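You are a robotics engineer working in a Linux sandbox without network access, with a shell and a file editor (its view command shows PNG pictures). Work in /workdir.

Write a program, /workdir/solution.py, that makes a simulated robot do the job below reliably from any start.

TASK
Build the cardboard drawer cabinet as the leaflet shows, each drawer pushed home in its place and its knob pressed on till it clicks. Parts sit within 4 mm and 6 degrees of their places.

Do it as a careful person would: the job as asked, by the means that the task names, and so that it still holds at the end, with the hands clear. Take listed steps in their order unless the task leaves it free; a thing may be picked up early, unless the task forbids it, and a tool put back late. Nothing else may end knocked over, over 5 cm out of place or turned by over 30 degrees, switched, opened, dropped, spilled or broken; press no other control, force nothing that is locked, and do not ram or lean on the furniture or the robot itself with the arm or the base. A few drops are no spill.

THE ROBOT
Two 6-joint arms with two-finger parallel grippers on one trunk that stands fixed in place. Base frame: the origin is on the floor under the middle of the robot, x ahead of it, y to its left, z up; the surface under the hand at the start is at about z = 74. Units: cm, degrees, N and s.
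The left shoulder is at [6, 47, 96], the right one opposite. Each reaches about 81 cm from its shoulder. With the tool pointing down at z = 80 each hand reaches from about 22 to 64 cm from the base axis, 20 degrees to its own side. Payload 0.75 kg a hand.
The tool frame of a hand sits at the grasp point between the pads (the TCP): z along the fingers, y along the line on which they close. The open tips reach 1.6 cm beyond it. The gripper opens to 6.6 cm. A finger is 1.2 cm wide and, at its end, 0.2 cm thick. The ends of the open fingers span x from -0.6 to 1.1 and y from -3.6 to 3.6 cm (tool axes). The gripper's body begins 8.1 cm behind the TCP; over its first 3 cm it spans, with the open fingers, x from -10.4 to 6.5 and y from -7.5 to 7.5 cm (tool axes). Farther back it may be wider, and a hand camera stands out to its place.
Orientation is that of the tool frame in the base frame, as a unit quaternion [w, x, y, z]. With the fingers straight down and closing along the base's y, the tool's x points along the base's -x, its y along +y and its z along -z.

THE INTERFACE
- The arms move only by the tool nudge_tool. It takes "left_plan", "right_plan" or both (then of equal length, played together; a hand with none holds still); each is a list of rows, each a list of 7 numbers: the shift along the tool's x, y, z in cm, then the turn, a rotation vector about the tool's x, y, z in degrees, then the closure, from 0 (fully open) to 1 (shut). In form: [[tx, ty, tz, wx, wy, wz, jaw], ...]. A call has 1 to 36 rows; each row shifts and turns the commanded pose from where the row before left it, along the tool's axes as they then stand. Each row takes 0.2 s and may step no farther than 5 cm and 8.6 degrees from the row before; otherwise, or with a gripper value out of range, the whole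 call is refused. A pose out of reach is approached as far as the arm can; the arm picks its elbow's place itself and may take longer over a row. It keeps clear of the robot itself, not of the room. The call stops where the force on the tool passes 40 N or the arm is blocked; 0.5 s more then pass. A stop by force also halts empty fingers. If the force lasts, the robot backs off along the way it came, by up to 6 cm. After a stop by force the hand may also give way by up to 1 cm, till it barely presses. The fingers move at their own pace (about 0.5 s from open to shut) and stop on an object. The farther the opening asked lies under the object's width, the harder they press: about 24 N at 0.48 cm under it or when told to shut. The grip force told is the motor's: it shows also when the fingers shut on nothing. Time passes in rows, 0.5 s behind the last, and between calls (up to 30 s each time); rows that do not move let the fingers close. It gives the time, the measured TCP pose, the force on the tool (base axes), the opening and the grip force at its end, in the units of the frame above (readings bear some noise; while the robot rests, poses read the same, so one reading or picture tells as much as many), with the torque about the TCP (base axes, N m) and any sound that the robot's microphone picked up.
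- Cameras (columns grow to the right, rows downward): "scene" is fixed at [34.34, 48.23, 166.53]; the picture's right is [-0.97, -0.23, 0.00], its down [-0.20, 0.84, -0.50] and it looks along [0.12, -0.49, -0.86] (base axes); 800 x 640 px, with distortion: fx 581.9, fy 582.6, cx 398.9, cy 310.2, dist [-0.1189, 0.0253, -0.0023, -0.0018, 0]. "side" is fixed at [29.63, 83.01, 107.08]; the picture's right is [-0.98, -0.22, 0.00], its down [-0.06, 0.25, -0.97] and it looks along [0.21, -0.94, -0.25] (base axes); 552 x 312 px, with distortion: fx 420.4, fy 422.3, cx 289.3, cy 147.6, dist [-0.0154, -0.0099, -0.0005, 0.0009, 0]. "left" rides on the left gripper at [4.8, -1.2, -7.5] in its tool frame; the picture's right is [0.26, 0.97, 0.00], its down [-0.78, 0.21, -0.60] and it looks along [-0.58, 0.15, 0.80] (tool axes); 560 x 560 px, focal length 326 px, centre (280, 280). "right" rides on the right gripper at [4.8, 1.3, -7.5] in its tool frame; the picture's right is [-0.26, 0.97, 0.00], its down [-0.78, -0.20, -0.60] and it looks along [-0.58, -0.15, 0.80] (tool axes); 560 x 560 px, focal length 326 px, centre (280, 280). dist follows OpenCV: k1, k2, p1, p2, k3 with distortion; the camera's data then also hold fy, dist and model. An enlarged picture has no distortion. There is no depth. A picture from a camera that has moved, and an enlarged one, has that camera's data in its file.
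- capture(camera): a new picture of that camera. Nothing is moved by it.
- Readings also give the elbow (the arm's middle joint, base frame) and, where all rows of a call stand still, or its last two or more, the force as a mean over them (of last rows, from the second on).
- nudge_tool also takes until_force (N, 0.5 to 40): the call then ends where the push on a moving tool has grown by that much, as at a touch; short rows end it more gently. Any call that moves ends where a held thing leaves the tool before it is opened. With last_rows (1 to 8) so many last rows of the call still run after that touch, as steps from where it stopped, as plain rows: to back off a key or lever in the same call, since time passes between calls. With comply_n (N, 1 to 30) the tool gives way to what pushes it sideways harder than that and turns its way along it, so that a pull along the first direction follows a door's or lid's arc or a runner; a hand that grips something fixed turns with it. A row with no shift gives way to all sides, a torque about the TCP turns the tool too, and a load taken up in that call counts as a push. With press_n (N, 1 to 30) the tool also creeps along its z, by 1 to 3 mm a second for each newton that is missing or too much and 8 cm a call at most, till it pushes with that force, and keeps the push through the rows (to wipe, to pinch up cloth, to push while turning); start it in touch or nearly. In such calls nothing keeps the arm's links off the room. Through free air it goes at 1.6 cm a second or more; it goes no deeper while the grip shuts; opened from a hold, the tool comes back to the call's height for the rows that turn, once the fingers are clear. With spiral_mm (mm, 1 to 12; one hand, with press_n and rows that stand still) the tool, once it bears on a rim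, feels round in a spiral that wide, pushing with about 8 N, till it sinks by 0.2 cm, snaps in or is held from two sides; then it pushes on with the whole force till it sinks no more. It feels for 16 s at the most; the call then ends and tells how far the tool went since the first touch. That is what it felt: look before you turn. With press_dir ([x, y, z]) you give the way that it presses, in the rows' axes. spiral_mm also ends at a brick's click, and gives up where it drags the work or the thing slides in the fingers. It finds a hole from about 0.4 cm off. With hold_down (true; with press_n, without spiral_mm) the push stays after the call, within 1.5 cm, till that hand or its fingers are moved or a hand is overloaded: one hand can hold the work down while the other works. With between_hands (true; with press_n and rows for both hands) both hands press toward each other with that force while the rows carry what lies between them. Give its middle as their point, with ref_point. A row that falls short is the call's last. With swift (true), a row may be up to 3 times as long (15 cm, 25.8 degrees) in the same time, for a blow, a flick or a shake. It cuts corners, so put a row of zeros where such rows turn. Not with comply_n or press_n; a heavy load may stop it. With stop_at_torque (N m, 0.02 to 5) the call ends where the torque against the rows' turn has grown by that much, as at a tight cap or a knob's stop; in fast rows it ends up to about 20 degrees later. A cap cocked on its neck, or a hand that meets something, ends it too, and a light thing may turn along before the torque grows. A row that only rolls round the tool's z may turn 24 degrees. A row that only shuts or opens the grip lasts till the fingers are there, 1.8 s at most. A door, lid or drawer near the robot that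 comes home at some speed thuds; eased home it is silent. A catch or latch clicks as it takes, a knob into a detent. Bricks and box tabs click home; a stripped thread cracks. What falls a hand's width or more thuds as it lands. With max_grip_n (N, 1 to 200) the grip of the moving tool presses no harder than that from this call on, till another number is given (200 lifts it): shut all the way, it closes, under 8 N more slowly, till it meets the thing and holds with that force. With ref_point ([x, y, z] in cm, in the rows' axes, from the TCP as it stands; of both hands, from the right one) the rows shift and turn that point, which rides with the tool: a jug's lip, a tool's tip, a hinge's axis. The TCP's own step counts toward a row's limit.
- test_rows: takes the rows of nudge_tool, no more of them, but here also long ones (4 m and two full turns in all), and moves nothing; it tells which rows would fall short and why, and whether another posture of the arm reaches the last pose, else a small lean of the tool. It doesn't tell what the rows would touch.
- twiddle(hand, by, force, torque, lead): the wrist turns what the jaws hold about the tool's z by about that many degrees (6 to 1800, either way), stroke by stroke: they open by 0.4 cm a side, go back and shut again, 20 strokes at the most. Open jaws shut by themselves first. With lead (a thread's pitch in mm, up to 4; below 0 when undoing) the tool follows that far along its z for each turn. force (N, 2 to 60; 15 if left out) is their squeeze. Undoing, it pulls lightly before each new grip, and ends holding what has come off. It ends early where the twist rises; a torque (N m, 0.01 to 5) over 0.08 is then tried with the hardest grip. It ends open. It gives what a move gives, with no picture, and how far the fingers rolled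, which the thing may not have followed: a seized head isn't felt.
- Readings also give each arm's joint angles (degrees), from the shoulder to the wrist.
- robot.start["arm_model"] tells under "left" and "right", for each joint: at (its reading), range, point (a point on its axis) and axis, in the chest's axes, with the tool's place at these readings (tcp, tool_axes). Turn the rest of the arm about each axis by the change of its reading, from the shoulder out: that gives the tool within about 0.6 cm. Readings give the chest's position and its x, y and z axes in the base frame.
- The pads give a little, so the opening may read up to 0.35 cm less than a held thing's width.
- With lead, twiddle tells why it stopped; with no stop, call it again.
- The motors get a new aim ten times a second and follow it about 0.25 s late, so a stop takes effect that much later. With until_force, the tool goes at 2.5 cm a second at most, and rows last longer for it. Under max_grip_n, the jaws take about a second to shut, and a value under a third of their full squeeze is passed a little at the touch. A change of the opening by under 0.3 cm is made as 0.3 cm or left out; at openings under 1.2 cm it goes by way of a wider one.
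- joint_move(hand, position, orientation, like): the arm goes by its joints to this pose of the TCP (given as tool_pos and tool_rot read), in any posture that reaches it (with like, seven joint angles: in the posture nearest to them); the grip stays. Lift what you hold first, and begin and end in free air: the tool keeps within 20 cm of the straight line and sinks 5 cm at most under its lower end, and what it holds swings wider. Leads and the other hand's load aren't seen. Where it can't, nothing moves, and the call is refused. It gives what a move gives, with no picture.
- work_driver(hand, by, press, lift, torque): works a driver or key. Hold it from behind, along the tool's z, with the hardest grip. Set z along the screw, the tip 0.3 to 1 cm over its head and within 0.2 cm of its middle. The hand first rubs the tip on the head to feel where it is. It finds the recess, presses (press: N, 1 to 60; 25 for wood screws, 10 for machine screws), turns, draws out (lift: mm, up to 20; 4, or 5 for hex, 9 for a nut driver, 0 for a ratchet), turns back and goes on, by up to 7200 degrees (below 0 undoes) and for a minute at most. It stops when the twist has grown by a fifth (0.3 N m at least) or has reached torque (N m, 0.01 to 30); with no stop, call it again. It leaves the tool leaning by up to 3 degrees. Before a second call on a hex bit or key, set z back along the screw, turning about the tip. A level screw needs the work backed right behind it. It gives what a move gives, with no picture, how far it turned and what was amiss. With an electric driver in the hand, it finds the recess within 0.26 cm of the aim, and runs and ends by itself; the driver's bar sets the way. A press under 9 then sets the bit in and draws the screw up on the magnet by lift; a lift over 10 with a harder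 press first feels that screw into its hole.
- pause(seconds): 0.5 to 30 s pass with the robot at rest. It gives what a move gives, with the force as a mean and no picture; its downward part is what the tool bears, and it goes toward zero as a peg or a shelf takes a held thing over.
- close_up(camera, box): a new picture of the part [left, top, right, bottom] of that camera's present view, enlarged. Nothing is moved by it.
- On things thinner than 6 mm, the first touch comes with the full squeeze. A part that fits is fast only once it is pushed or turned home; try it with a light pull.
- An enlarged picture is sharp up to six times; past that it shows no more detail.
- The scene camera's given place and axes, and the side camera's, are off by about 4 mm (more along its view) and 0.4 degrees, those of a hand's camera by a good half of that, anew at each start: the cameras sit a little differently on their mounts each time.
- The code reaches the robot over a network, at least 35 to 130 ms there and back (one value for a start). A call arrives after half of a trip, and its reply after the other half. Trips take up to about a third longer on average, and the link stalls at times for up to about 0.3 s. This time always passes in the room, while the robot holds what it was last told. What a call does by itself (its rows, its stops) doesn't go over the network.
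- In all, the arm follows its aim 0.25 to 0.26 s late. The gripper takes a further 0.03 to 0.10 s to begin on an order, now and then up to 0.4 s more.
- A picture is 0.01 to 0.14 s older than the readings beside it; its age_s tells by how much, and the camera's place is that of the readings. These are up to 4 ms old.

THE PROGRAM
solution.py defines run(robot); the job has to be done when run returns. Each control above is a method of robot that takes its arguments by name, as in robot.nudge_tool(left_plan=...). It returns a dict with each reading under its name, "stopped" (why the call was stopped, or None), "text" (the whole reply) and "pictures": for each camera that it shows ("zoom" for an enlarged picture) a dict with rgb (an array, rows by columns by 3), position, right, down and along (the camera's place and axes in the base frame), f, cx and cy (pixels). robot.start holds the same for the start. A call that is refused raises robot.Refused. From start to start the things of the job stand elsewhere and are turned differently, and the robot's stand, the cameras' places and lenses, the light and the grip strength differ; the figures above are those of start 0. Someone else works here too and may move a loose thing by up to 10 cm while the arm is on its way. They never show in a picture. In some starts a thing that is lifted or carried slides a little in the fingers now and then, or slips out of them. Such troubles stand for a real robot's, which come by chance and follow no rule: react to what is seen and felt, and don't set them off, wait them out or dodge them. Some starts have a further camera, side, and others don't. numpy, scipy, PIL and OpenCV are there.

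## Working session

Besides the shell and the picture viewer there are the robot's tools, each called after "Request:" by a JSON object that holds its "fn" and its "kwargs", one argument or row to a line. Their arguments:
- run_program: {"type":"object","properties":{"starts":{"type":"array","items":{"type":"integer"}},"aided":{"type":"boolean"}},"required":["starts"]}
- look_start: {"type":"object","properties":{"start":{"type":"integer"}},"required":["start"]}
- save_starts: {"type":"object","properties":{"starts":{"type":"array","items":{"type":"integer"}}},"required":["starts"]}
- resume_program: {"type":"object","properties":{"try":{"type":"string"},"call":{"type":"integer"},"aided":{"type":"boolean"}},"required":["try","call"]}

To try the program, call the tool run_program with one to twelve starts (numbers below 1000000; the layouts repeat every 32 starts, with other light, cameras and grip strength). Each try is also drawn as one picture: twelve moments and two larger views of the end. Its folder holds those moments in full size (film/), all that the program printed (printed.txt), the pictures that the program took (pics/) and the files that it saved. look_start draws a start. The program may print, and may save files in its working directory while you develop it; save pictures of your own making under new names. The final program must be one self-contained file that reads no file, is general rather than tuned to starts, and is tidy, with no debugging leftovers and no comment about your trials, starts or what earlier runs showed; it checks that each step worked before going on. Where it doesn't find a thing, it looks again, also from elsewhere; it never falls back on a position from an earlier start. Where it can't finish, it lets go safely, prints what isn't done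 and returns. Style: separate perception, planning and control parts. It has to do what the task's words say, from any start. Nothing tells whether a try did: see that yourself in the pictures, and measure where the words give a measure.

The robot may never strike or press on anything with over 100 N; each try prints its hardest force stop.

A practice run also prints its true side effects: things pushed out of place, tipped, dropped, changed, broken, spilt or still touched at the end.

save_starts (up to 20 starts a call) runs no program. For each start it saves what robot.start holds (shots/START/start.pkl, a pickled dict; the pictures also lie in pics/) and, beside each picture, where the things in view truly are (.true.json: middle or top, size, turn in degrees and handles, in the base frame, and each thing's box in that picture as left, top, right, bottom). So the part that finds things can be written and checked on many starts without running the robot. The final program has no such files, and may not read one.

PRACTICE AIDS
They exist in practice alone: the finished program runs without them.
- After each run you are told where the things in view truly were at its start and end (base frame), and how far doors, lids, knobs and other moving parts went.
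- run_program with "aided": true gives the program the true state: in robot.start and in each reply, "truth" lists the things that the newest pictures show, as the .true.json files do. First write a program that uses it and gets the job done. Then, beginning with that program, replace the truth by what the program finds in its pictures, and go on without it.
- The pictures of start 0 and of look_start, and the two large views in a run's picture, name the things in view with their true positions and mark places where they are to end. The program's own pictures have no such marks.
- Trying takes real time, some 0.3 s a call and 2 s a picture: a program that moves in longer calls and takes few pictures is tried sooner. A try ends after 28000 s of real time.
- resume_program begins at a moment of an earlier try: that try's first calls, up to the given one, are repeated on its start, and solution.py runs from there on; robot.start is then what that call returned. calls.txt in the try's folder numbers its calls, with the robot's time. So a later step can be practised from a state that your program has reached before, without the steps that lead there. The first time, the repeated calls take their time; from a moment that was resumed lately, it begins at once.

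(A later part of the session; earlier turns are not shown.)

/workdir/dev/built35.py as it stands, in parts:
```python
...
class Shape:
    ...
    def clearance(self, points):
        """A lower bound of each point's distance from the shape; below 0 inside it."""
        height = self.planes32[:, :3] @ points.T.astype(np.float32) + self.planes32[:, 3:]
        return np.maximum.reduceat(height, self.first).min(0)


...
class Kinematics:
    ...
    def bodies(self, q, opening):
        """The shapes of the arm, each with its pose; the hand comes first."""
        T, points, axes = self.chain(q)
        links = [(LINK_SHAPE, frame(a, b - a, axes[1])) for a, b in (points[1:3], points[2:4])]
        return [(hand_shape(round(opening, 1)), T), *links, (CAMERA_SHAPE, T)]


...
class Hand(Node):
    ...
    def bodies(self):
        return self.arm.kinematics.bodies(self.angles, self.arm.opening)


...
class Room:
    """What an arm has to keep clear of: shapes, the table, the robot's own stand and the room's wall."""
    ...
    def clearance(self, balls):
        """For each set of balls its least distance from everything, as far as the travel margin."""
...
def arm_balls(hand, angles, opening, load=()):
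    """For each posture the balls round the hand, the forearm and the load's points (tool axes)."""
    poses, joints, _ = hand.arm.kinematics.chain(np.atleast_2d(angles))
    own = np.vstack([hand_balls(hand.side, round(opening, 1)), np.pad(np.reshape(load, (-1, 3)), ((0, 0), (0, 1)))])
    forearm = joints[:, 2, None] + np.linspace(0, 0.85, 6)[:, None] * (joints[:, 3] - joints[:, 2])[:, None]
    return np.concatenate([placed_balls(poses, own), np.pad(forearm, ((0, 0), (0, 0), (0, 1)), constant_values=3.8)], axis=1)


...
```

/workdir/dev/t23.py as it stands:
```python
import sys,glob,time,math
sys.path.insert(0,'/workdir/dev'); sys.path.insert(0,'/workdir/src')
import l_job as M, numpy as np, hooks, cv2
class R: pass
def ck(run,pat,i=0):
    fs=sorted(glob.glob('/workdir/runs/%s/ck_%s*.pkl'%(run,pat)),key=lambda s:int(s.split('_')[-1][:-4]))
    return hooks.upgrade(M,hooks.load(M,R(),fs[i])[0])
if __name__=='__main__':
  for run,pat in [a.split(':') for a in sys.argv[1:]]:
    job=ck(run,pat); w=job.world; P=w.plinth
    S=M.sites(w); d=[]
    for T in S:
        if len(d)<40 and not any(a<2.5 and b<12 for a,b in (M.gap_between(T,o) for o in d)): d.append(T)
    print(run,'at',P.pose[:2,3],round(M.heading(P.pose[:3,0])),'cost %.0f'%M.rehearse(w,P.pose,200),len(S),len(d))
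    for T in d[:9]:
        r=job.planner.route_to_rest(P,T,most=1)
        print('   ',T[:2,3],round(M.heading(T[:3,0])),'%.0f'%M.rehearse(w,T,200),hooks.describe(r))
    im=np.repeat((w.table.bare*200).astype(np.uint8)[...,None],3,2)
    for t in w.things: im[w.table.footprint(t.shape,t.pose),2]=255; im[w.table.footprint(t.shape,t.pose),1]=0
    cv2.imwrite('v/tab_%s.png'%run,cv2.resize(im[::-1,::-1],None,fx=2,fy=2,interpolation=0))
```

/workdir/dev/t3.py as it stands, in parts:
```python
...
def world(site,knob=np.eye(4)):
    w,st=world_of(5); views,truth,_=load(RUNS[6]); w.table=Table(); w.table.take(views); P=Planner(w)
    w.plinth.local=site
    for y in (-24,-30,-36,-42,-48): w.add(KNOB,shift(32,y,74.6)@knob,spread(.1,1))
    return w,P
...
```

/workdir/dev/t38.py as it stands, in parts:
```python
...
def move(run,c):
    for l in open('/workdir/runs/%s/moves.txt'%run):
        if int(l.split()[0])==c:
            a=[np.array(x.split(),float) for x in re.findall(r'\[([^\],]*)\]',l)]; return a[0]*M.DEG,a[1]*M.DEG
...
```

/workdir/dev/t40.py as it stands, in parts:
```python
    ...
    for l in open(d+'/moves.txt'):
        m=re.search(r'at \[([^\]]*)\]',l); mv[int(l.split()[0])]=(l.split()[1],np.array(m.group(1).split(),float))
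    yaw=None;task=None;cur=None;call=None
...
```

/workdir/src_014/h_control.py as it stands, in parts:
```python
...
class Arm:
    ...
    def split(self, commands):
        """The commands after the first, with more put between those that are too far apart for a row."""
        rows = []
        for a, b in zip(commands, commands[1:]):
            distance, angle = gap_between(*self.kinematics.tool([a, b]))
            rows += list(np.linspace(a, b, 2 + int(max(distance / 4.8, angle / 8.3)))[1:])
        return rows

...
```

```bash
cd /workdir; awk '$1>=990 && $1<=1006' runs/036_start25/moves.txt | cut -c1-220; echo; awk '$1>=990 && $1<=1003' runs/036_start47/moves.txt | cut -c1-220
```

```text
992 left n 11 q [-50.8  31.3  72.7   3.1  47.2  -1. ] dq [-14.8 -16.4  24.7  29.3 -39.8 -47.9] lead [-0.4 -2.3  0.2  0.7 -0.4 -1.1] at [44.2  1.4 93.8] F [6.6, -7.0, -0.1]
994 left n 6 q [-50.7  38.   67.2   2.4  46.2  -0.8] dq [ 0.1  6.6 -5.4 -0.6 -1.   0.2] lead [ 0.  -0.6 -0.7 -0.1 -0.4  0. ] at [45.6 -0.4 90.6] F [-4.9, 6.1, 0.8]
995 left n 6 q [-50.6  39.   67.4   3.4  44.   -1.4] dq [ 0.1  1.   0.2  0.9 -2.2 -0.6] lead [-0.1 -0.4  0.2  0.5 -0.1 -0.6] at [46.1 -0.6 89.8] F [-0.7, -0.5, 6.3]
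996 left n 4 q [-50.6  38.9  67.5   3.4  43.8  -1.5] dq [-0.  -0.   0.1  0.  -0.2 -0.1] lead [-0.2  0.3  0.6  0.2  0.2 -0.5] at [46.1 -0.6 89.8] F [-0.8, 0.9, 10.4]
997 left n 4 q [-50.5  38.9  67.8   3.   43.5  -1.2] dq [ 0.1 -0.1  0.3 -0.4 -0.3  0.3] lead [-0.3  1.7  1.4  0.4  1.1 -0.7] at [46.1 -0.6 89.7] F [-0.6, 1.0, 21.8]
998 right n 4 q [ 63.4  49.3  80.  -65.4  50.6 -65.5] dq [-0.4  0.  -0.  -0.4 -0.   0.1] lead [-0.4 -1.7 -0.   0.4  0.3 -0. ] at [43.4 -3.5 79.1] F [-1.4, 4.1, -5.1]
999 right n 4 q [ 63.4  49.2  80.  -65.4  50.5 -65.7] dq [-0.  -0.  -0.   0.  -0.  -0.2] lead [-1.1 -1.7 -0.1 -0.   0.4  0.2] at [43.4 -3.5 79.1] F [-4.6, -1.5, -3.2]
1000 right n 4 q [ 63.4  49.2  79.9 -65.6  50.8 -65.6] dq [ 0.   0.  -0.1 -0.2  0.3  0.1] lead [-1.9 -1.7 -0.1 -0.2  0.2  0. ] at [43.5 -3.5 79.2] F [-5.7, 0.6, -4.0]
1001 right n 4 q [ 63.4  49.2  79.8 -65.6  50.8 -65.6] dq [-0. -0. -0.  0.  0. -0.] lead [-2.6 -1.8 -0.1 -0.6  0.2  0. ] at [43.5 -3.5 79.3] F [-5.3, 0.7, -4.0]
1002 right n 4 q [ 63.4  49.2  79.9 -65.7  50.8 -65.6] dq [ 0.  -0.   0.  -0.1  0.   0. ] lead [-3.3 -1.8 -0.2 -0.8  0.3  0. ] at [43.5 -3.5 79.3] F [-5.1, 0.5, -5.0]
1003 right n 4 q [ 63.4  49.2  79.9 -65.7  50.9 -65.6] dq [ 0. -0. -0. -0.  0. -0.] lead [-4.  -1.8 -0.3 -1.2  0.3  0. ] at [43.5 -3.5 79.3] F [-5.4, 0.7, -3.7]
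1004 right n 4 q [ 63.4  49.2  79.8 -65.6  50.9 -65.5] dq [ 0.  -0.  -0.1  0.  -0.   0.1] lead [-4.8 -1.8 -0.3 -1.6  0.3 -0.1] at [43.5 -3.5 79.4] F [-4.6, 2.2, -3.9]
1005 right n 4 q [ 64.5  49.1  80.  -64.2  51.1 -65.2] dq [ 1.1 -0.1  0.2  1.4  0.3  0.3] lead [-0.6 -0.9  0.  -0.8 -0.2 -0.2] at [42.4 -3.  79.1] F [0.7, -6.1, 1.1]
1006 left n 4 q [-50.4  38.8  67.9   3.   43.   -1.3] dq [-0.  -0.1  0.1  0.  -0.6 -0. ] lead [-0.2 -1.3 -0.5  0.4  0.2 -0.5] at [46.2 -0.6 89.8] F [2.8, -3.3, 0.3]

992 left n 10 q [-47.5  35.8  59.3   4.   70.3   2.1] dq [-18.   -8.1   0.8  34.9 -16.9 -37.2] lead [-0.1 -1.6  0.9  0.1 -0.9 -0.4] at [45.7  5.6 94.9] F [8.6, -8.7, 0.7]
994 left n 7 q [-47.5  40.2  58.8   3.9  65.5   1.4] dq [ 0.   4.5 -0.5 -0.2 -4.8 -0.7] lead [ 0.1  0.2  0.1  0.1 -0.5 -0.1] at [46.7  4.4 91.1] F [-1.3, 1.9, 0.3]
995 left n 7 q [-47.5  40.5  60.5   3.7  63.6   2.1] dq [-0.   0.2  1.6 -0.2 -1.9  0.6] lead [ 0.1  0.5  0.9  0.4 -0.3 -0.2] at [46.6  4.4 90. ] F [2.5, -4.3, 10.5]
996 left n 4 q [-47.5  40.3  60.7   3.7  63.5   2.2] dq [ 0.  -0.1  0.2  0.  -0.1  0.1] lead [-0.   1.1  1.3  0.1 -0.1 -0.1] at [46.6  4.5 90. ] F [1.7, -2.2, 14.5]
997 left n 4 q [-47.4  40.   61.3   3.6  63.5   2.3] dq [ 0.1 -0.3  0.6 -0.1 -0.   0.1] lead [-0.1  2.6  1.7  0.1  0.2 -0.2] at [46.4  4.7 90. ] F [-0.5, -0.2, 24.2]
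998 right n 4 q [ 65.1  55.3  64.  -52.6  51.9 -85.1] dq [-0.2 -0.  -0.2  0.1  0.1 -0.6] lead [-1.1 -1.6 -0.5 -0.7 -0.1  0.4] at [42.7  2.5 79.2] F [-3.7, -2.2, -4.2]
999 right n 4 q [ 65.1  55.3  64.  -52.9  51.9 -84.3] dq [ 0.  -0.  -0.  -0.3 -0.1  0.8] lead [-1.9 -1.6 -0.5 -0.9  0.  -0.3] at [42.8  2.5 79.2] F [-5.1, 2.0, -4.9]
1000 right n 4 q [ 65.1  55.2  63.9 -53.1  51.9 -84.8] dq [-0.  -0.  -0.  -0.2  0.1 -0.4] lead [-0.1 -1.6 -0.5  0.1 -0.  -0.2] at [42.9  2.5 79.3] F [-6.1, -0.6, -5.1]
1001 right n 4 q [ 65.1  55.2  63.9 -53.1  51.9 -84.6] dq [-0.  -0.   0.  -0.  -0.   0.2] lead [ 0.1 -0.7  0.   0.2 -0.1 -0.4] at [42.9  2.5 79.3] F [-5.6, 0.5, -1.3]
1002 left n 4 q [-47.4  40.   61.3   3.9  63.4   2.3] dq [-0.  -0.1  0.   0.3 -0.2 -0. ] lead [ 0.  -0.6  0.5 -0.2 -0.3  0. ] at [46.6  4.7 90.1] F [5.7, -5.8, 3.5]
1003 left n 7 q [-47.4  35.9  59.5   3.8  70.1   1.8] dq [-0.  -4.  -1.8 -0.1  6.7 -0.5] lead [-0.2 -1.9  0.2  0.2 -0.7 -0.2] at [45.7  5.6 94.7] F [-0.1, -0.6, -3.6]
```

```bash
cd /workdir/dev; cat > t50.py <<'EOF'
from t23 import *
import re
def parse(run):
    out=[]
    for l in open('/workdir/runs/%s/moves.txt'%run):
        a=re.findall(r'\[([^\]]*)\]',l); w=l.split()
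        f=lambda s:np.array([float(x) for x in s.replace(',',' ').split()])
        out.append((int(w[0]),w[1],int(w[3]),f(a[0])*M.DEG,f(a[2])*M.DEG,f(a[4])))
    return out
for run in sys.argv[1:]:
    job=ck(run,'blue_knob'); H=job.world.hands; mv=parse(run); last={}
    start=int(sorted(glob.glob('/workdir/runs/%s/ck_blue_knob*'%run),key=lambda s:int(s.split('_')[-1][:-4]))[0].split('_')[-1][:-4])
    for k,(c,s,n,q,lead,F) in enumerate(mv):
        o='left' if s=='right' else 'right'
        if c>start and n==4 and o in last and last[o][2]==4 and last[o][5][2]>14 and np.abs(lead).max()>0.5*M.DEG:
            _,_,_,qo,lo,Fo=last[o]
            def cl(qa,qb):
                return min(M.Room(H[o].arm.kinematics.bodies(qb,0.0),None,margin=4).clearance(M.arm_balls(H[s],qa,1.7))[0]+4,9)
            print(run[-7:],c,s,'lead',(lead/M.DEG).round(1),'F',F,'act-act %.1f cmd-act %.1f cmd-cmd %.1f'%(cl(q,qo),cl(q+lead,qo),cl(q+lead,qo+lo)))
        last[s]=(c,s,n,q,lead,F)
EOF
OMP_NUM_THREADS=1 python t50.py 036_start25 036_start47 2>&1 | cut -c1-170 | head -70
```

```text
start25 998 right lead [-0.4 -1.7 -0.   0.4  0.3 -0. ] F [-1.4  4.1 -5.1] act-act 1.5 cmd-act 0.7 cmd-cmd -0.1
start25 999 right lead [-1.1 -1.7 -0.1 -0.   0.4  0.2] F [-4.6 -1.5 -3.2] act-act 1.5 cmd-act 0.4 cmd-cmd -0.8
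start25 1000 right lead [-1.9 -1.7 -0.1 -0.2  0.2  0. ] F [-5.7  0.6 -4. ] act-act 1.4 cmd-act 0.2 cmd-cmd -1.5
start25 1001 right lead [-2.6 -1.8 -0.1 -0.6  0.2  0. ] F [-5.3  0.7 -4. ] act-act 1.4 cmd-act 0.0 cmd-cmd -2.2
start25 1002 right lead [-3.3 -1.8 -0.2 -0.8  0.3  0. ] F [-5.1  0.5 -5. ] act-act 1.4 cmd-act -0.2 cmd-cmd -1.9
start25 1003 right lead [-4.  -1.8 -0.3 -1.2  0.3  0. ] F [-5.4  0.7 -3.7] act-act 1.4 cmd-act -0.1 cmd-cmd -1.9
start25 1004 right lead [-4.8 -1.8 -0.3 -1.6  0.3 -0.1] F [-4.6  2.2 -3.9] act-act 1.4 cmd-act -0.6 cmd-cmd -2.0
start25 1005 right lead [-0.6 -0.9  0.  -0.8 -0.2 -0.2] F [ 0.7 -6.1  1.1] act-act 1.9 cmd-act 1.5 cmd-cmd 0.2
start25 1087 right lead [-1.  -0.5 -0.4 -0.4  0.2  0.8] F [ 0.9  4.2 -4.2] act-act 0.7 cmd-act 0.2 cmd-cmd -0.5
start25 1088 right lead [-1.7 -0.6 -0.3 -0.8  0.2  0.8] F [-1.6  1.  -4.9] act-act 0.6 cmd-act -0.1 cmd-cmd -0.8
start25 1089 right lead [-2.5 -0.6 -0.4 -1.   0.3  0.7] F [-2.5  1.2 -5.4] act-act 0.6 cmd-act -0.2 cmd-cmd -1.4
start25 1090 right lead [-3.2 -0.5 -0.5 -1.4  0.4  0.7] F [-3.   0.7 -4.6] act-act 0.6 cmd-act -0.0 cmd-cmd -1.3
start25 1091 right lead [-0.7 -0.6 -0.4 -0.2  0.1  0.5] F [-3.1  0.8 -5.1] act-act 0.6 cmd-act 0.2 cmd-cmd -0.5
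start25 1092 right lead [-0.7 -0.6 -0.4 -0.2  0.1  0.5] F [-3.2  0.9 -4.9] act-act 0.6 cmd-act 0.1 cmd-cmd -0.6
start25 1093 right lead [-0.7 -0.6 -0.4 -0.2  0.1  0.5] F [-3.   0.6 -5.8] act-act 0.6 cmd-act 0.1 cmd-cmd -0.6
start25 1112 right lead [-0.7 -0.6 -0.4 -0.2  0.1  0.5] F [-0.2  6.3 -2.6] act-act 1.1 cmd-act 0.6 cmd-cmd 0.5
start25 1113 right lead [-0.7 -0.6 -0.4 -0.2  0.1  0.5] F [-0.6  5.8 -2.8] act-act 1.1 cmd-act 0.6 cmd-cmd 0.5
start25 1114 right lead [-0.7 -0.6 -0.4 -0.2  0.1  0.5] F [-1.8  5.5 -3. ] act-act 1.1 cmd-act 0.6 cmd-cmd 0.5
start25 1115 right lead [-0.7 -0.6 -0.4 -0.2  0.1  0.5] F [ 0.   5.  -3.9] act-act 1.0 cmd-act 0.6 cmd-cmd 0.4
start25 1116 right lead [-0.7 -0.6 -0.4 -0.2  0.1  0.5] F [-1.   5.9 -4. ] act-act 1.0 cmd-act 0.6 cmd-cmd 0.4
start25 1117 right lead [-0.7 -0.6 -0.4 -0.2  0.1  0.5] F [ 0.4  5.8 -3.4] act-act 1.0 cmd-act 0.6 cmd-cmd 0.4
start25 1118 right lead [-0.7 -0.6 -0.4 -0.2  0.1  0.5] F [-1.1  5.1 -3.7] act-act 1.1 cmd-act 0.6 cmd-cmd 0.4
start47 998 right lead [-1.1 -1.6 -0.5 -0.7 -0.1  0.4] F [-3.7 -2.2 -4.2] act-act 1.7 cmd-act 0.8 cmd-cmd -0.9
start47 999 right lead [-1.9 -1.6 -0.5 -0.9  0.  -0.3] F [-5.1  2.  -4.9] act-act 1.6 cmd-act 0.6 cmd-cmd -0.7
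start47 1000 right lead [-0.1 -1.6 -0.5  0.1 -0.  -0.2] F [-6.1 -0.6 -5.1] act-act 1.6 cmd-act 1.2 cmd-cmd -0.6
start47 1001 right lead [ 0.1 -0.7  0.   0.2 -0.1 -0.4] F [-5.6  0.5 -1.3] act-act 1.6 cmd-act 1.5 cmd-cmd -0.1
start47 1100 right lead [-0.9 -2.2 -0.6 -1.  -0.   0.2] F [-1.2  2.9 -6.3] act-act 0.3 cmd-act -0.8 cmd-cmd -3.6
start47 1101 right lead [-1.5 -2.2 -0.7 -1.3  0.   0.1] F [-2.1  5.2 -6.5] act-act 0.3 cmd-act -1.2 cmd-cmd -3.5
start47 1102 right lead [-2.  -2.2 -0.8 -1.6  0.2  0.1] F [-6.2  2.1 -5.7] act-act 0.2 cmd-act -1.4 cmd-cmd -3.5
start47 1103 right lead [-0.  -1.3 -0.2 -0.5  0.   0.4] F [-1.4 -2.9 -0.7] act-act 0.3 cmd-act -0.5 cmd-cmd -2.8
start47 1203 right lead [-0.6 -2.4 -0.7 -0.4 -0.4  0.2] F [-0.7  1.9 -5.3] act-act 1.1 cmd-act -0.9 cmd-cmd -1.2
start47 1204 right lead [-1.4 -2.3 -0.7 -0.5 -0.5  0.1] F [-2.1  2.6 -5. ] act-act 0.9 cmd-act -0.7 cmd-cmd -1.0
start47 1205 right lead [-2.2 -2.3 -0.7 -0.3 -0.5  0.1] F [-4.3  1.3 -3.9] act-act 0.9 cmd-act -0.5 cmd-cmd -0.9
start47 1206 right lead [-2.9 -2.2 -0.8 -0.3 -0.6  0.1] F [-5.4  2.4 -4.7] act-act 0.9 cmd-act -0.4 cmd-cmd -0.8
start47 1207 right lead [-3.6 -2.3 -0.7 -0.2 -0.6  0.1] F [-6.2  2.  -5. ] act-act 0.8 cmd-act -0.3 cmd-cmd -1.6
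start47 1208 right lead [-4.3 -2.2 -0.8 -0.1 -0.7 -0.1] F [-6.6  6.2 -5.6] act-act 0.7 cmd-act -0.3 cmd-cmd -2.4
start47 1209 right lead [-4.8 -2.2 -0.8 -0.2 -0.6 -0.1] F [-9.1  3.9 -5.7] act-act 0.7 cmd-act -0.5 cmd-cmd -2.9
start47 1210 right lead [-0.1 -1.3 -0.3 -0.6 -0.3 -0.2] F [ 0.   1.2 -1.8] act-act 0.6 cmd-act -0.2 cmd-cmd -1.2
start47 1228 right lead [-1.3 -2.3 -0.8 -0.3 -0.3 -0.2] F [-1.9  1.4 -3.8] act-act 1.1 cmd-act -0.5 cmd-cmd -2.0
start47 1229 right lead [-2.  -2.3 -0.7 -0.2 -0.3 -0.5] F [-3.3  2.  -4. ] act-act 1.0 cmd-act -0.4 cmd-cmd -1.9
start47 1230 right lead [-2.7 -2.2 -0.8 -0.2 -0.5 -0.2] F [-6.2 -0.6 -4. ] act-act 0.9 cmd-act -0.3 cmd-cmd -1.7
start47 1231 right lead [-3.5 -2.3 -0.7 -0.2 -0.5 -0.3] F [-5.8  4.5 -5.1] act-act 0.9 cmd-act -0.2 cmd-cmd -1.5
start47 1232 right lead [-4.3 -2.3 -0.7 -0.1 -0.5 -0.4] F [-6.8  4.  -5.3] act-act 0.8 cmd-act -0.1 cmd-cmd -1.8
start47 1233 right lead [-5.1 -2.2 -0.8 -0.2 -0.6 -0.2] F [-9.4  3.9 -4.3] act-act 0.8 cmd-act -0.5 cmd-cmd -2.6
start47 1234 right lead [-5.6 -2.2 -0.8 -0.4 -0.6 -0.3] F [-11.9  -0.9  -3.9] act-act 0.8 cmd-act -0.9 cmd-cmd -3.1
start47 1235 right lead [-0.2 -1.3 -0.4 -0.6 -0.2 -0.1] F [-1.8 -2.6  0.6] act-act 0.8 cmd-act -0.3 cmd-cmd -1.2
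start47 1283 right lead [-0.4 -2.2 -0.5 -0.5 -0.2 -0. ] F [-0.4 -0.5 -2.9] act-act 1.3 cmd-act 0.2 cmd-cmd -0.9
start47 1284 right lead [-1.1 -2.1 -0.6 -0.4 -0.2 -0.1] F [-2.9 -0.7 -2.7] act-act 1.3 cmd-act -0.2 cmd-cmd -0.9
start47 1285 right lead [-1.9 -2.1 -0.5 -0.8 -0.3  0.3] F [-4.8 -1.2 -3. ] act-act 1.3 cmd-act -0.8 cmd-cmd -1.6
start47 1286 right lead [-2.7 -2.1 -0.5 -0.8 -0.5  0.1] F [-4.9  2.3 -3.8] act-act 1.2 cmd-act -1.7 cmd-cmd -2.5
start47 1287 right lead [-3.4 -2.2 -0.5 -0.7 -0.4 -0.2] F [-7.6  0.  -3.9] act-act 1.2 cmd-act -2.2 cmd-cmd -2.3
start47 1288 right lead [-4.2 -2.2 -0.5 -0.8 -0.5  0.1] F [-7.6  5.3 -4.6] act-act 1.2 cmd-act -2.0 cmd-cmd -2.2
start47 1289 right lead [-4.7 -2.1 -0.6 -0.9 -0.6 -0.2] F [-7.3  7.4 -5.4] act-act 1.1 cmd-act -2.0 cmd-cmd -2.2
start47 1290 right lead [-0.  -1.2 -0.5 -0.2 -0.3 -0.2] F [ 1.4  4.3 -1.9] act-act 1.1 cmd-act 0.5 cmd-cmd -0.5
start47 1308 right lead [-1.3 -2.2 -0.8 -0.4 -0.5 -0.3] F [-2.  -0.3 -4.3] act-act 1.3 cmd-act -0.2 cmd-cmd -1.5
start47 1309 right lead [-2.1 -2.2 -0.7 -0.4 -0.4 -0.3] F [-3.   2.5 -4.4] act-act 1.3 cmd-act -1.0 cmd-cmd -1.3
start47 1310 right lead [-2.9 -2.1 -0.8 -0.4 -0.6 -0.4] F [-6.   1.5 -4. ] act-act 1.2 cmd-act -1.3 cmd-cmd -1.9
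start47 1311 right lead [-3.7 -2.2 -0.6 -0.7 -0.6 -0.1] F [-9.8 -2.8 -2.5] act-act 1.2 cmd-act -1.1 cmd-cmd -2.1
start47 1312 right lead [-4.5 -2.1 -0.6 -0.5 -0.7 -0.5] F [-10.1   1.   -2.7] act-act 1.1 cmd-act -0.9 cmd-cmd -1.9
start47 1313 right lead [-5.3 -2.1 -0.7 -0.4 -0.7 -0.3] F [-10.5   2.8  -3.1] act-act 1.1 cmd-act -0.7 cmd-cmd -2.3
start47 1314 right lead [-5.7 -2.1 -0.8 -0.6 -0.7 -0.5] F [-12.   -0.2  -4.3] act-act 1.1 cmd-act -0.8 cmd-cmd -2.7
start47 1315 right lead [-0.1 -1.3 -0.3 -0.6 -0.1  0.1] F [-0.4 -0.1 -1.2] act-act 1.1 cmd-act 0.6 cmd-cmd -0.8
start47 1333 right lead [-1.  -2.2 -0.9 -0.3 -0.3 -0.5] F [-0.4  2.  -3. ] act-act 1.2 cmd-act -0.4 cmd-cmd -2.0
start47 1334 right lead [-1.8 -2.2 -0.8 -0.5 -0.3 -0.1] F [-4.9 -1.4 -2.1] act-act 1.1 cmd-act -0.4 cmd-cmd -2.4
start47 1335 right lead [-2.6 -2.1 -0.7 -0.6 -0.4 -0.2] F [-6.2 -2.  -2. ] act-act 1.0 cmd-act -0.4 cmd-cmd -2.3
start47 1336 right lead [-3.4 -2.1 -0.6 -1.  -0.4  0.2] F [-7.5 -0.9 -3. ] act-act 1.0 cmd-act -1.0 cmd-cmd -2.4
start47 1337 right lead [-4.2 -2.1 -0.6 -0.9 -0.4 -0.1] F [-8.   4.2 -3.6] act-act 0.9 cmd-act -1.1 cmd-cmd -2.4
start47 1338 right lead [-5.  -2.2 -0.6 -0.7 -0.4 -0.2] F [-8.9  3.8 -4.5] act-act 0.9 cmd-act -1.6 cmd-cmd -2.9
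start47 1339 right lead [-5.4 -2.1 -0.6 -0.8 -0.5  0.3] F [-10.7   2.4  -3.7] act-act 0.8 cmd-act -2.1 cmd-cmd -3.1
start47 1340 right lead [-0.  -1.2 -0.4 -0.3 -0.3 -0.3] F [ 0.4  3.8 -1.6] act-act 0.9 cmd-act 0.2 cmd-cmd -1.3
```

```bash
cd /workdir; cp -r src src_036; sed -n 1,30p src/a_geometry.py; grep -n "merit" src/*.py | head -30; sed -n '/^def fit_shape/,/^def /p' src/c_edges.py; cat dev/t46.py dev/t43.py; grep -n "\.lift\b\|lift_for" src/*.py
```

```text
import collections
import contextlib
import functools
import heapq
import itertools
import math
import time
from dataclasses import dataclass, field, replace

import cv2
import numpy as np
from scipy import ndimage
from scipy.sparse import csgraph
from scipy.spatial import cKDTree
from scipy.spatial.transform import Rotation

# =============================================================================
# Geometry: poses are 4 x 4 matrices, lengths are in cm
# =============================================================================

X, Y, Z = np.eye(3)
DEG = math.pi / 180


def unit(v):
    v = np.asarray(v, float)
    return v / np.maximum(np.linalg.norm(v, axis=-1, keepdims=True), 1e-12)


def pose(position=(0, 0, 0), rotation=None):
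src/c_edges.py:190:    The support is the share of its outline that lies on edges; the merit is the length that does, less some that doesn't."""
src/c_edges.py:197:    merit: float = 0.0
src/c_edges.py:217:    merit = weight * np.log1p(likely.max(2) / 0.15) @ peaks.worth - 0.5 * np.einsum("gi,ij,gj->g", off, stiffness, off)
src/c_edges.py:218:    return steps, merit, information, pull - np.einsum("gij,gj->gi", information, change), likely.max(2)
src/c_edges.py:235:        merit = table[np.arange(len(slopes)), cells].mean(1) - 0.003 * (white**2).sum(1)
src/c_edges.py:237:        for i in np.argsort(-merit)[:300]:
src/c_edges.py:272:        steps, merit, information, pull, hits = climb(slopes, peaks, steps, mean, stiffness, widths, weight)
src/c_edges.py:273:        k = np.argmax(merit)
src/c_edges.py:278:    merit = (hits[k] - 0.4) @ peaks.worth * outline.spacing * apply(T, shape.middle)[2] / view.f
src/c_edges.py:279:    return Fit(T, information[k], pull[k], float(hits[k] @ peaks.worth / (peaks.worth.sum() + 1)), int(peaks.worth.sum()), merit)
src/e1_search.py:137:    merit: float = -math.inf
src/e1_search.py:249:        merit = sum(fit.merit for fit in fits) + 0.5 * shape.radius * self.score(shape, T[None])[0]
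src/e1_search.py:250:        good = support > 0.4 and colour > GOOD_COLOUR and merit > 5.5 and has_room(model, T, self.bodies, model in self.lost)
src/e1_search.py:251:        return Find(model, T, covariance, merit, good)
src/e1_search.py:260:        best = max((find for find in finds if find.good), key=lambda find: find.merit, default=None)
src/e1_search.py:263:        rivals = sorted([best, *(self.verify(model, best.pose @ move) for move in model.lookalikes)], key=lambda find: -find.merit)
src/e1_search.py:264:        return replace(rivals[0], margin=rivals[0].merit - rivals[1].merit)
src/e1_search.py:270:            finds.sort(key=lambda find: -find.merit / find.model.shape.radius)
src/e1_search.py:272:                if find is finds[0] or (find.merit > 5 * find.model.shape.radius and has_room(find.model, find.pose, self.bodies)):
src/e2_eyes.py:156:            merits = np.array([fit_shape(view, shape, fit.pose @ move, doubt, blockers).merit for move in moves])
src/e2_eyes.py:158:            leads += (merits - merits[0]) * (telling | telling[0] | (kind is ROOF))
def fit_shape(view, shape, prior, covariance, blockers=(), search=True):
    """The pose near the prior (camera axes; covariance along the shape's axes) at which shape and picture agree best."""
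    rng = np.random.default_rng(1)
    stiffness = np.linalg.inv(covariance + 1e-10 * np.eye(6))
    T, doubt, level = prior, covariance, None
    for _ in range(7):
        outline = outline_of(view, shape, T, blockers, spacing=3.0)
        n = len(outline.points)
        if n < 12:
            return Fit(prior, np.zeros((6, 6)), np.zeros(6), 0.0, n)
        spread = 3 * np.sqrt(np.percentile(np.einsum("ni,ij,nj->n", outline.slopes, doubt, outline.slopes), 80))
        first, last = level is None, level == 0
        extent = np.ptp(outline.pixels, axis=0).max()
        coarsest = int(np.clip(np.log2(max(extent, 1) / 45), 0, 3))
        level = int(np.clip(np.ceil(np.log2(max(spread, 1) / 24)), 0, coarsest)) if first else max(level - 1, 0)
        reach = int(np.clip(spread / 2**level, 4, 60))
        peaks = edge_peaks(view, outline, [(shape, T), *blockers], level, reach, min(3 + reach // 4, 12))
        slopes, mean = outline.slopes / 2**level, step_between(T, prior)
        weight = min(1.0, 60 / n)
        if search and not last and reach > 4:
            steps = best_guesses(slopes, peaks, reach, mean * first, doubt, rng, 8)
        else:
            steps = np.zeros((1, 6))
        widths = (1.0, 0.8, 0.7, 0.7) if last else (2.0, 1.6, 1.3, 1.0, 1.0, 0.8, 0.8)
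        steps, merit, information, pull, hits = climb(slopes, peaks, steps, mean, stiffness, widths, weight)
        k = np.argmax(merit)
        T = moved(T, steps[k])
        if last:
            break
        doubt = np.linalg.inv(stiffness + information[k] * 2.0 / (weight * n * 3))
    merit = (hits[k] - 0.4) @ peaks.worth * outline.spacing * apply(T, shape.middle)[2] / view.f
    return Fit(T, information[k], pull[k], float(hits[k] @ peaks.worth / (peaks.worth.sum() + 1)), int(peaks.worth.sum()), merit)
from rm import *
run=sys.argv[1]
for f in sys.argv[2:]:
    eyes,views,thing,lw=restore(run,f); print(f,'certain',thing.certain,thing.pose[2,:3].round(1))
    for v in views:
        if v.shows(thing)<=0.1: continue
        s=eyes.sight(v,thing); shape=thing.shape
        doubt=M.carried(M.spread(0.15,1.5),M.pose(-shape.middle))
        bl=M.in_the_way(shape,s.fit.pose,eyes.blockers(v,thing)); out=[]
        for mv in [np.eye(4),*thing.kind.lookalikes]:
            ft=M.fit_shape(v,shape,s.fit.pose@mv,doubt,bl)
            out.append('m%.1f s%.2f n%d f%.1f'%(ft.merit,ft.support,ft.count,M.unit(M.inverse(ft.pose)[:3,3])[2]))
        print('  ',v.n,v.camera,' | '.join(out))
from rm import *
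import time
# replay the tell_apart on the lying drawers
def show(t): return 'up%s certain %s'%(t.pose[2,:3].round(1),t.certain)
for run,f in [a.split(':') for a in sys.argv[1:]]:
    eyes,views,thing,lw=restore(run,f)
    b=show(thing); thing.certain=False
    r=eyes.measure(views,thing,lw); print(run,f,thing.kind.name,b,'->',r,show(thing))
src/g_planner.py:178:def lift_for(kind, T, obstacles):
src/g_planner.py:192:    lift = lift_for(kind, T, obstacles)
src/k_skills.py:96:        hand, lift = stroke.hand, self.take_hold(thing, stroke).lift + 0.5 * (thing.kind is PLINTH)
```

```bash
cd /workdir; cat src/j_scout.py; sed -n 225,275p src/e1_search.py
```

```text
from i_motion import *  # dev

# =============================================================================
# Control, part 3: taking the cameras round to find the parts
# =============================================================================

SPOTS = np.array([(x, y, TRAY_TOP + 1) for x in (32, 46, 60) for y in range(-52, 50, 16)])


def shifting_leeway(thing):
    """How far a resting part may have been nudged; one in its holder hardly moves by itself."""
    if thing.slot:
        return resting_doubt(thing.kind, thing.pose, 0.5, 3, 0.3, 3)
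    return resting_doubt(thing.kind, thing.pose, 1.0, 7, *((0.02, 0.1) if thing.kind is PLINTH else (0.3, 3)))


class Scout:
    def __init__(self, world, eyes, planner, motion):
        self.world, self.eyes, self.planner, self.motion = world, eyes, planner, motion

    def survey(self):
        """Finds the parts, and learns on them how the arms and cameras truly stand."""
        world, eyes = self.world, self.eyes
        self.clear_view()
        tiles = eyes.overview(["scene"], WORK_AREA)
        world.table.take(tiles)
        eyes.look_for([model for model in self.sought() if model not in (WALL, BACK, KNOB)], tiles, WORK_AREA)
        if world.plinth is None:
            self.hunt(PLINTH)
        self.review(eyes.shots(eyes.fixed, [world.plinth]), [world.plinth])
        views = [view for hand in world.hands.values() for view in self.tour(hand)]
        for view in tiles:
            view.pose = world.cameras[view.camera].pose
        world.table = Table()
        world.table.take(tiles + views)
        for thing in world.loose():
            if thing.misses and thing is not world.plinth and not thing.slot:
                world.forget(thing)
        eyes.look_for(self.sought(), tiles + views, WORK_AREA)
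        world.lost = [kind for kind in world.missing() if kind is not KNOB]

    def sought(self):
        """The models of what is missing. As long as no panel is known, they are looked for as they stand in their rack."""
        missing = self.world.missing()
        return [RACK] + [kind for kind in missing if kind not in (WALL, BACK)] if missing.count(WALL) + missing.count(BACK) == len(RACKED) else missing

    def tour(self, hand):
        """Views of all that lies on the hand's side of the table; while parts are missing, of all that is not bare there."""
        world, views, visited = self.world, self.calibrate(hand), [self.world.plinth.middle]
        waiting = [thing for thing in world.loose() if thing is not world.plinth and self.nearer_hand(thing.middle) is hand]
        while waiting:
            visited.append(np.mean([thing.middle for thing in waiting if np.linalg.norm(thing.middle - waiting[0].middle) < 17], axis=0))
            waiting = [thing for thing in waiting[1:] if np.linalg.norm(thing.middle - visited[-1]) > 12]
            views += self.visit(visited[-1])
        for spot in SPOTS if set(world.missing()) - {KNOB} or any(thing.misses for thing in world.loose()) else ():
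            covered = not world.table.is_bare(spot + np.mgrid[-4:4:3j, -4:4:3j, 0:0:1j].reshape(3, -1).T).mean() > 0.6
            if covered and self.nearer_hand(spot) is hand and np.linalg.norm(spot - visited, axis=1).min() > 12:
                visited.append(spot)
                views += self.visit(spot)
        self.motion.park(hand)
        return views

    def clear_view(self):
        for hand in self.world.hands.values():
            self.motion.park(hand)

    def nearer_hand(self, point):
        return self.world.hands["left" if point[1] > 0 else "right"]

    def calibrate(self, hand):
        """Looks at the plinth from three sides."""
        plinth, views = self.world.plinth, []
        toward = heading(hand.arm.kinematics.shoulder - plinth.middle)
        for distance, azimuths, elevations in ((26, (-20, 0, 20), (50, 60)), (19, (50, 70), (45, 60)), (22, (-50, -70), (45, 60))):
            angles = self.planner.viewpoint(hand, plinth.middle, distance, [toward + a for a in azimuths], elevations)
            if angles is not None:
                self.motion.go(hand, angles)
                views.append(self.eyes.shoot(hand.side))
                self.review(views[-1:], [plinth])
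        return views

    def visit(self, spot):
        """The view (if there is one) of a spot from an empty hand; what is known to lie there is checked."""
        first = self.nearer_hand(spot)
        for hand in (first, self.planner.other(first)):
            angles = self.planner.viewpoint(hand, spot, 27, elevations=(50, 65, 80)) if hand.load is None else None
            if angles is not None:
                self.motion.go(hand, angles, FULL_OPENING)
                views = [self.eyes.shoot(hand.side)]
                self.review(views, self.around(spot, 18))
                return views
        return []

    def around(self, point, radius):
        """The loose parts near a point, the nearest first."""
        gaps = {thing: np.linalg.norm(thing.middle - point) - 0.5 * thing.shape.radius for thing in self.world.loose()}
        return sorted((thing for thing in gaps if gaps[thing] < radius), key=gaps.get)

    def review(self, views, things):
        """Measures resting parts and counts how often in a row each was not there."""
        for thing in things:
            found = self.eyes.measure(views, thing, shifting_leeway(thing))
            thing.misses = 0 if found else thing.misses + (found is not None)

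    def make_sure(self):
        """Takes another look at parts that were not where they were believed to be, and searches for those that are gone."""
        world = self.world
        if world.plinth.misses and world.plinth.loose:
            self.find_cabinet()
        if any(thing.misses and thing.slot for thing in world.loose()):
            self.find_rack()
        for thing in world.loose():
            if (thing.misses or thing.fumbles > 1) and thing is not world.plinth:
                self.visit(thing.middle)
                if max(thing.misses - bool(thing.slot), thing.fumbles) > 1:
                    world.forget(thing)
        while world.lost:
            if (kind := world.lost.pop()) in world.missing():
                self.hunt(kind)

    def find_cabinet(self):
        plinth = self.world.plinth
        self.clear_view()
        area = np.clip(plinth.middle[:2] + [[-24], [24]], *WORK_AREA)
        self.eyes.find_cabinet(self.eyes.overview(["scene"], area), area)
        self.review(self.eyes.shots(self.eyes.fixed, [plinth]), [plinth])
        self.visit(plinth.middle)
        if plinth.misses:
            raise Setback("the cabinet is nowhere to be seen")

    def find_rack(self):
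        """Looks for the rack anew, for its tray may have been moved."""
        panels = [thing for thing in self.world.loose() if thing.slot]
        middle = np.mean([panel.middle for panel in panels], axis=0)
        self.clear_view()
        area = np.clip(middle[:2] + [[-18], [18]], *WORK_AREA)
        tiles = self.eyes.overview(["scene"], area)
        misses = [min(panel.misses, 1) for panel in panels]
        views = self.visit(middle)
        self.eyes.find_rack(panels, tiles + views, area)
        for panel, count in zip(panels, misses):
            panel.misses = count

    def hunt(self, kind):
        """Searches for a missing part: first near where it was last seen, from afar and then with the hands' cameras."""
        world, eyes = self.world, self.eyes
        wanted = world.missing().count(kind)
        near = apply(world.last_seen[kind], kind.shape.middle) if kind in world.last_seen else None

        def found(views, area):
            eyes.look_for([RACK] if RACK in self.sought() and kind in (WALL, BACK) else [kind] * (wanted if kind is KNOB else 1), views, area)
            return world.missing().count(kind) < wanted

        self.clear_view()
        for area in [WORK_AREA] if near is None else [np.clip(near[:2] + [[-16], [16]], *WORK_AREA), WORK_AREA]:
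            tiles = eyes.overview(["scene"], area)
            self.review(tiles, world.loose())
            if found(tiles, area):
                return
        for spot in sorted(SPOTS, key=lambda spot: np.linalg.norm(spot - (SPOTS.mean(0) if near is None else near))):
            views = self.visit(spot)
            if views and found(views + tiles, np.clip(spot[:2] + [[-14], [14]], *WORK_AREA)):
                return
        world.phantoms.clear()
        raise Setback(f"the {kind.name} is nowhere to be seen")
        """Fits the model in view after view, the closest first."""
        def closeness(view):
            seen = apply(inverse(view.pose) @ T, shape.vertices)
            return np.mean(view.inside(view.project(seen)) & (seen[:, 2] > 2)) * view.f / max(seen[:, 2].mean(), 1)

        shape, fits, colours = model.shape, [], []
        covariance = resting_doubt(model, T, 0.6, 6, 0.25, min(40 / shape.radius, 6))
        for view in sorted((view for view in self.views if closeness(view) > 1), key=closeness, reverse=True)[:4]:
            back = inverse(view.pose)
            blockers = in_the_way(shape, back @ T, [(other, back @ at) for other, at in self.bodies + view.arms])
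            noise = carried(spread(0.3, 0.7), pose(-shape.middle))
            fit = fit_shape(view, shape, back @ T, covariance + noise, blockers)
            if fit.count >= FEWEST_POINTS:
                fits.append(fit)
                colours.append(colour_agreement(view, shape, fit.pose, blockers))
                if fit.support > GOOD_SUPPORT:
                    information, pull = fit.evidence(back @ T, noise)
                    covariance = np.linalg.inv(np.linalg.inv(covariance) + information)
                    T = moved(T, covariance @ pull)
                elif len(fits) == 1 and fit.support < GOOD_SUPPORT - 0.08:
                    break
        if not fits:
            return Find(model, T, covariance)
        support, colour = np.average([[fit.support for fit in fits], colours], axis=1, weights=[fit.count for fit in fits])
        merit = sum(fit.merit for fit in fits) + 0.5 * shape.radius * self.score(shape, T[None])[0]
        good = support > 0.4 and colour > GOOD_COLOUR and merit > 5.5 and has_room(model, T, self.bodies, model in self.lost)
        return Find(model, T, covariance, merit, good)

    def find(self, model, low, high):
        """The best find between the corners, or None."""
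        guesses = np.concatenate([self.guesses(model, rest, low, high, 5) for rest in model.stable_rests])
        guesses = list(guesses[np.argsort(-self.score(model.shape, guesses))[:10]]) if len(guesses) else []
        if model in self.lost:
            guesses.append(shift(z=min(0.6 - self.falls(model, self.lost[model][None])[0], 0)) @ self.lost[model])
        finds = [self.verify(model, T) for T in guesses]
        best = max((find for find in finds if find.good), key=lambda find: find.merit, default=None)
        if best is None or not model.lookalikes:
            return best
        rivals = sorted([best, *(self.verify(model, best.pose @ move) for move in model.lookalikes)], key=lambda find: -find.merit)
        return replace(rivals[0], margin=rivals[0].merit - rivals[1].merit)

    def find_all(self, models, low, high):
        """Yields as many of the models as can be found, the clearest first; each one found helps to find the rest."""
        models = list(models)
        while finds := [find for model in dict.fromkeys(models) if (find := self.find(model, low, high))]:
            finds.sort(key=lambda find: -find.merit / find.model.shape.radius)
            for find in finds:
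                if find is finds[0] or (find.merit > 5 * find.model.shape.radius and has_room(find.model, find.pose, self.bodies)):
                    models.remove(find.model)
                    self.explain(find.model.shape, find.pose)
                    yield find
```

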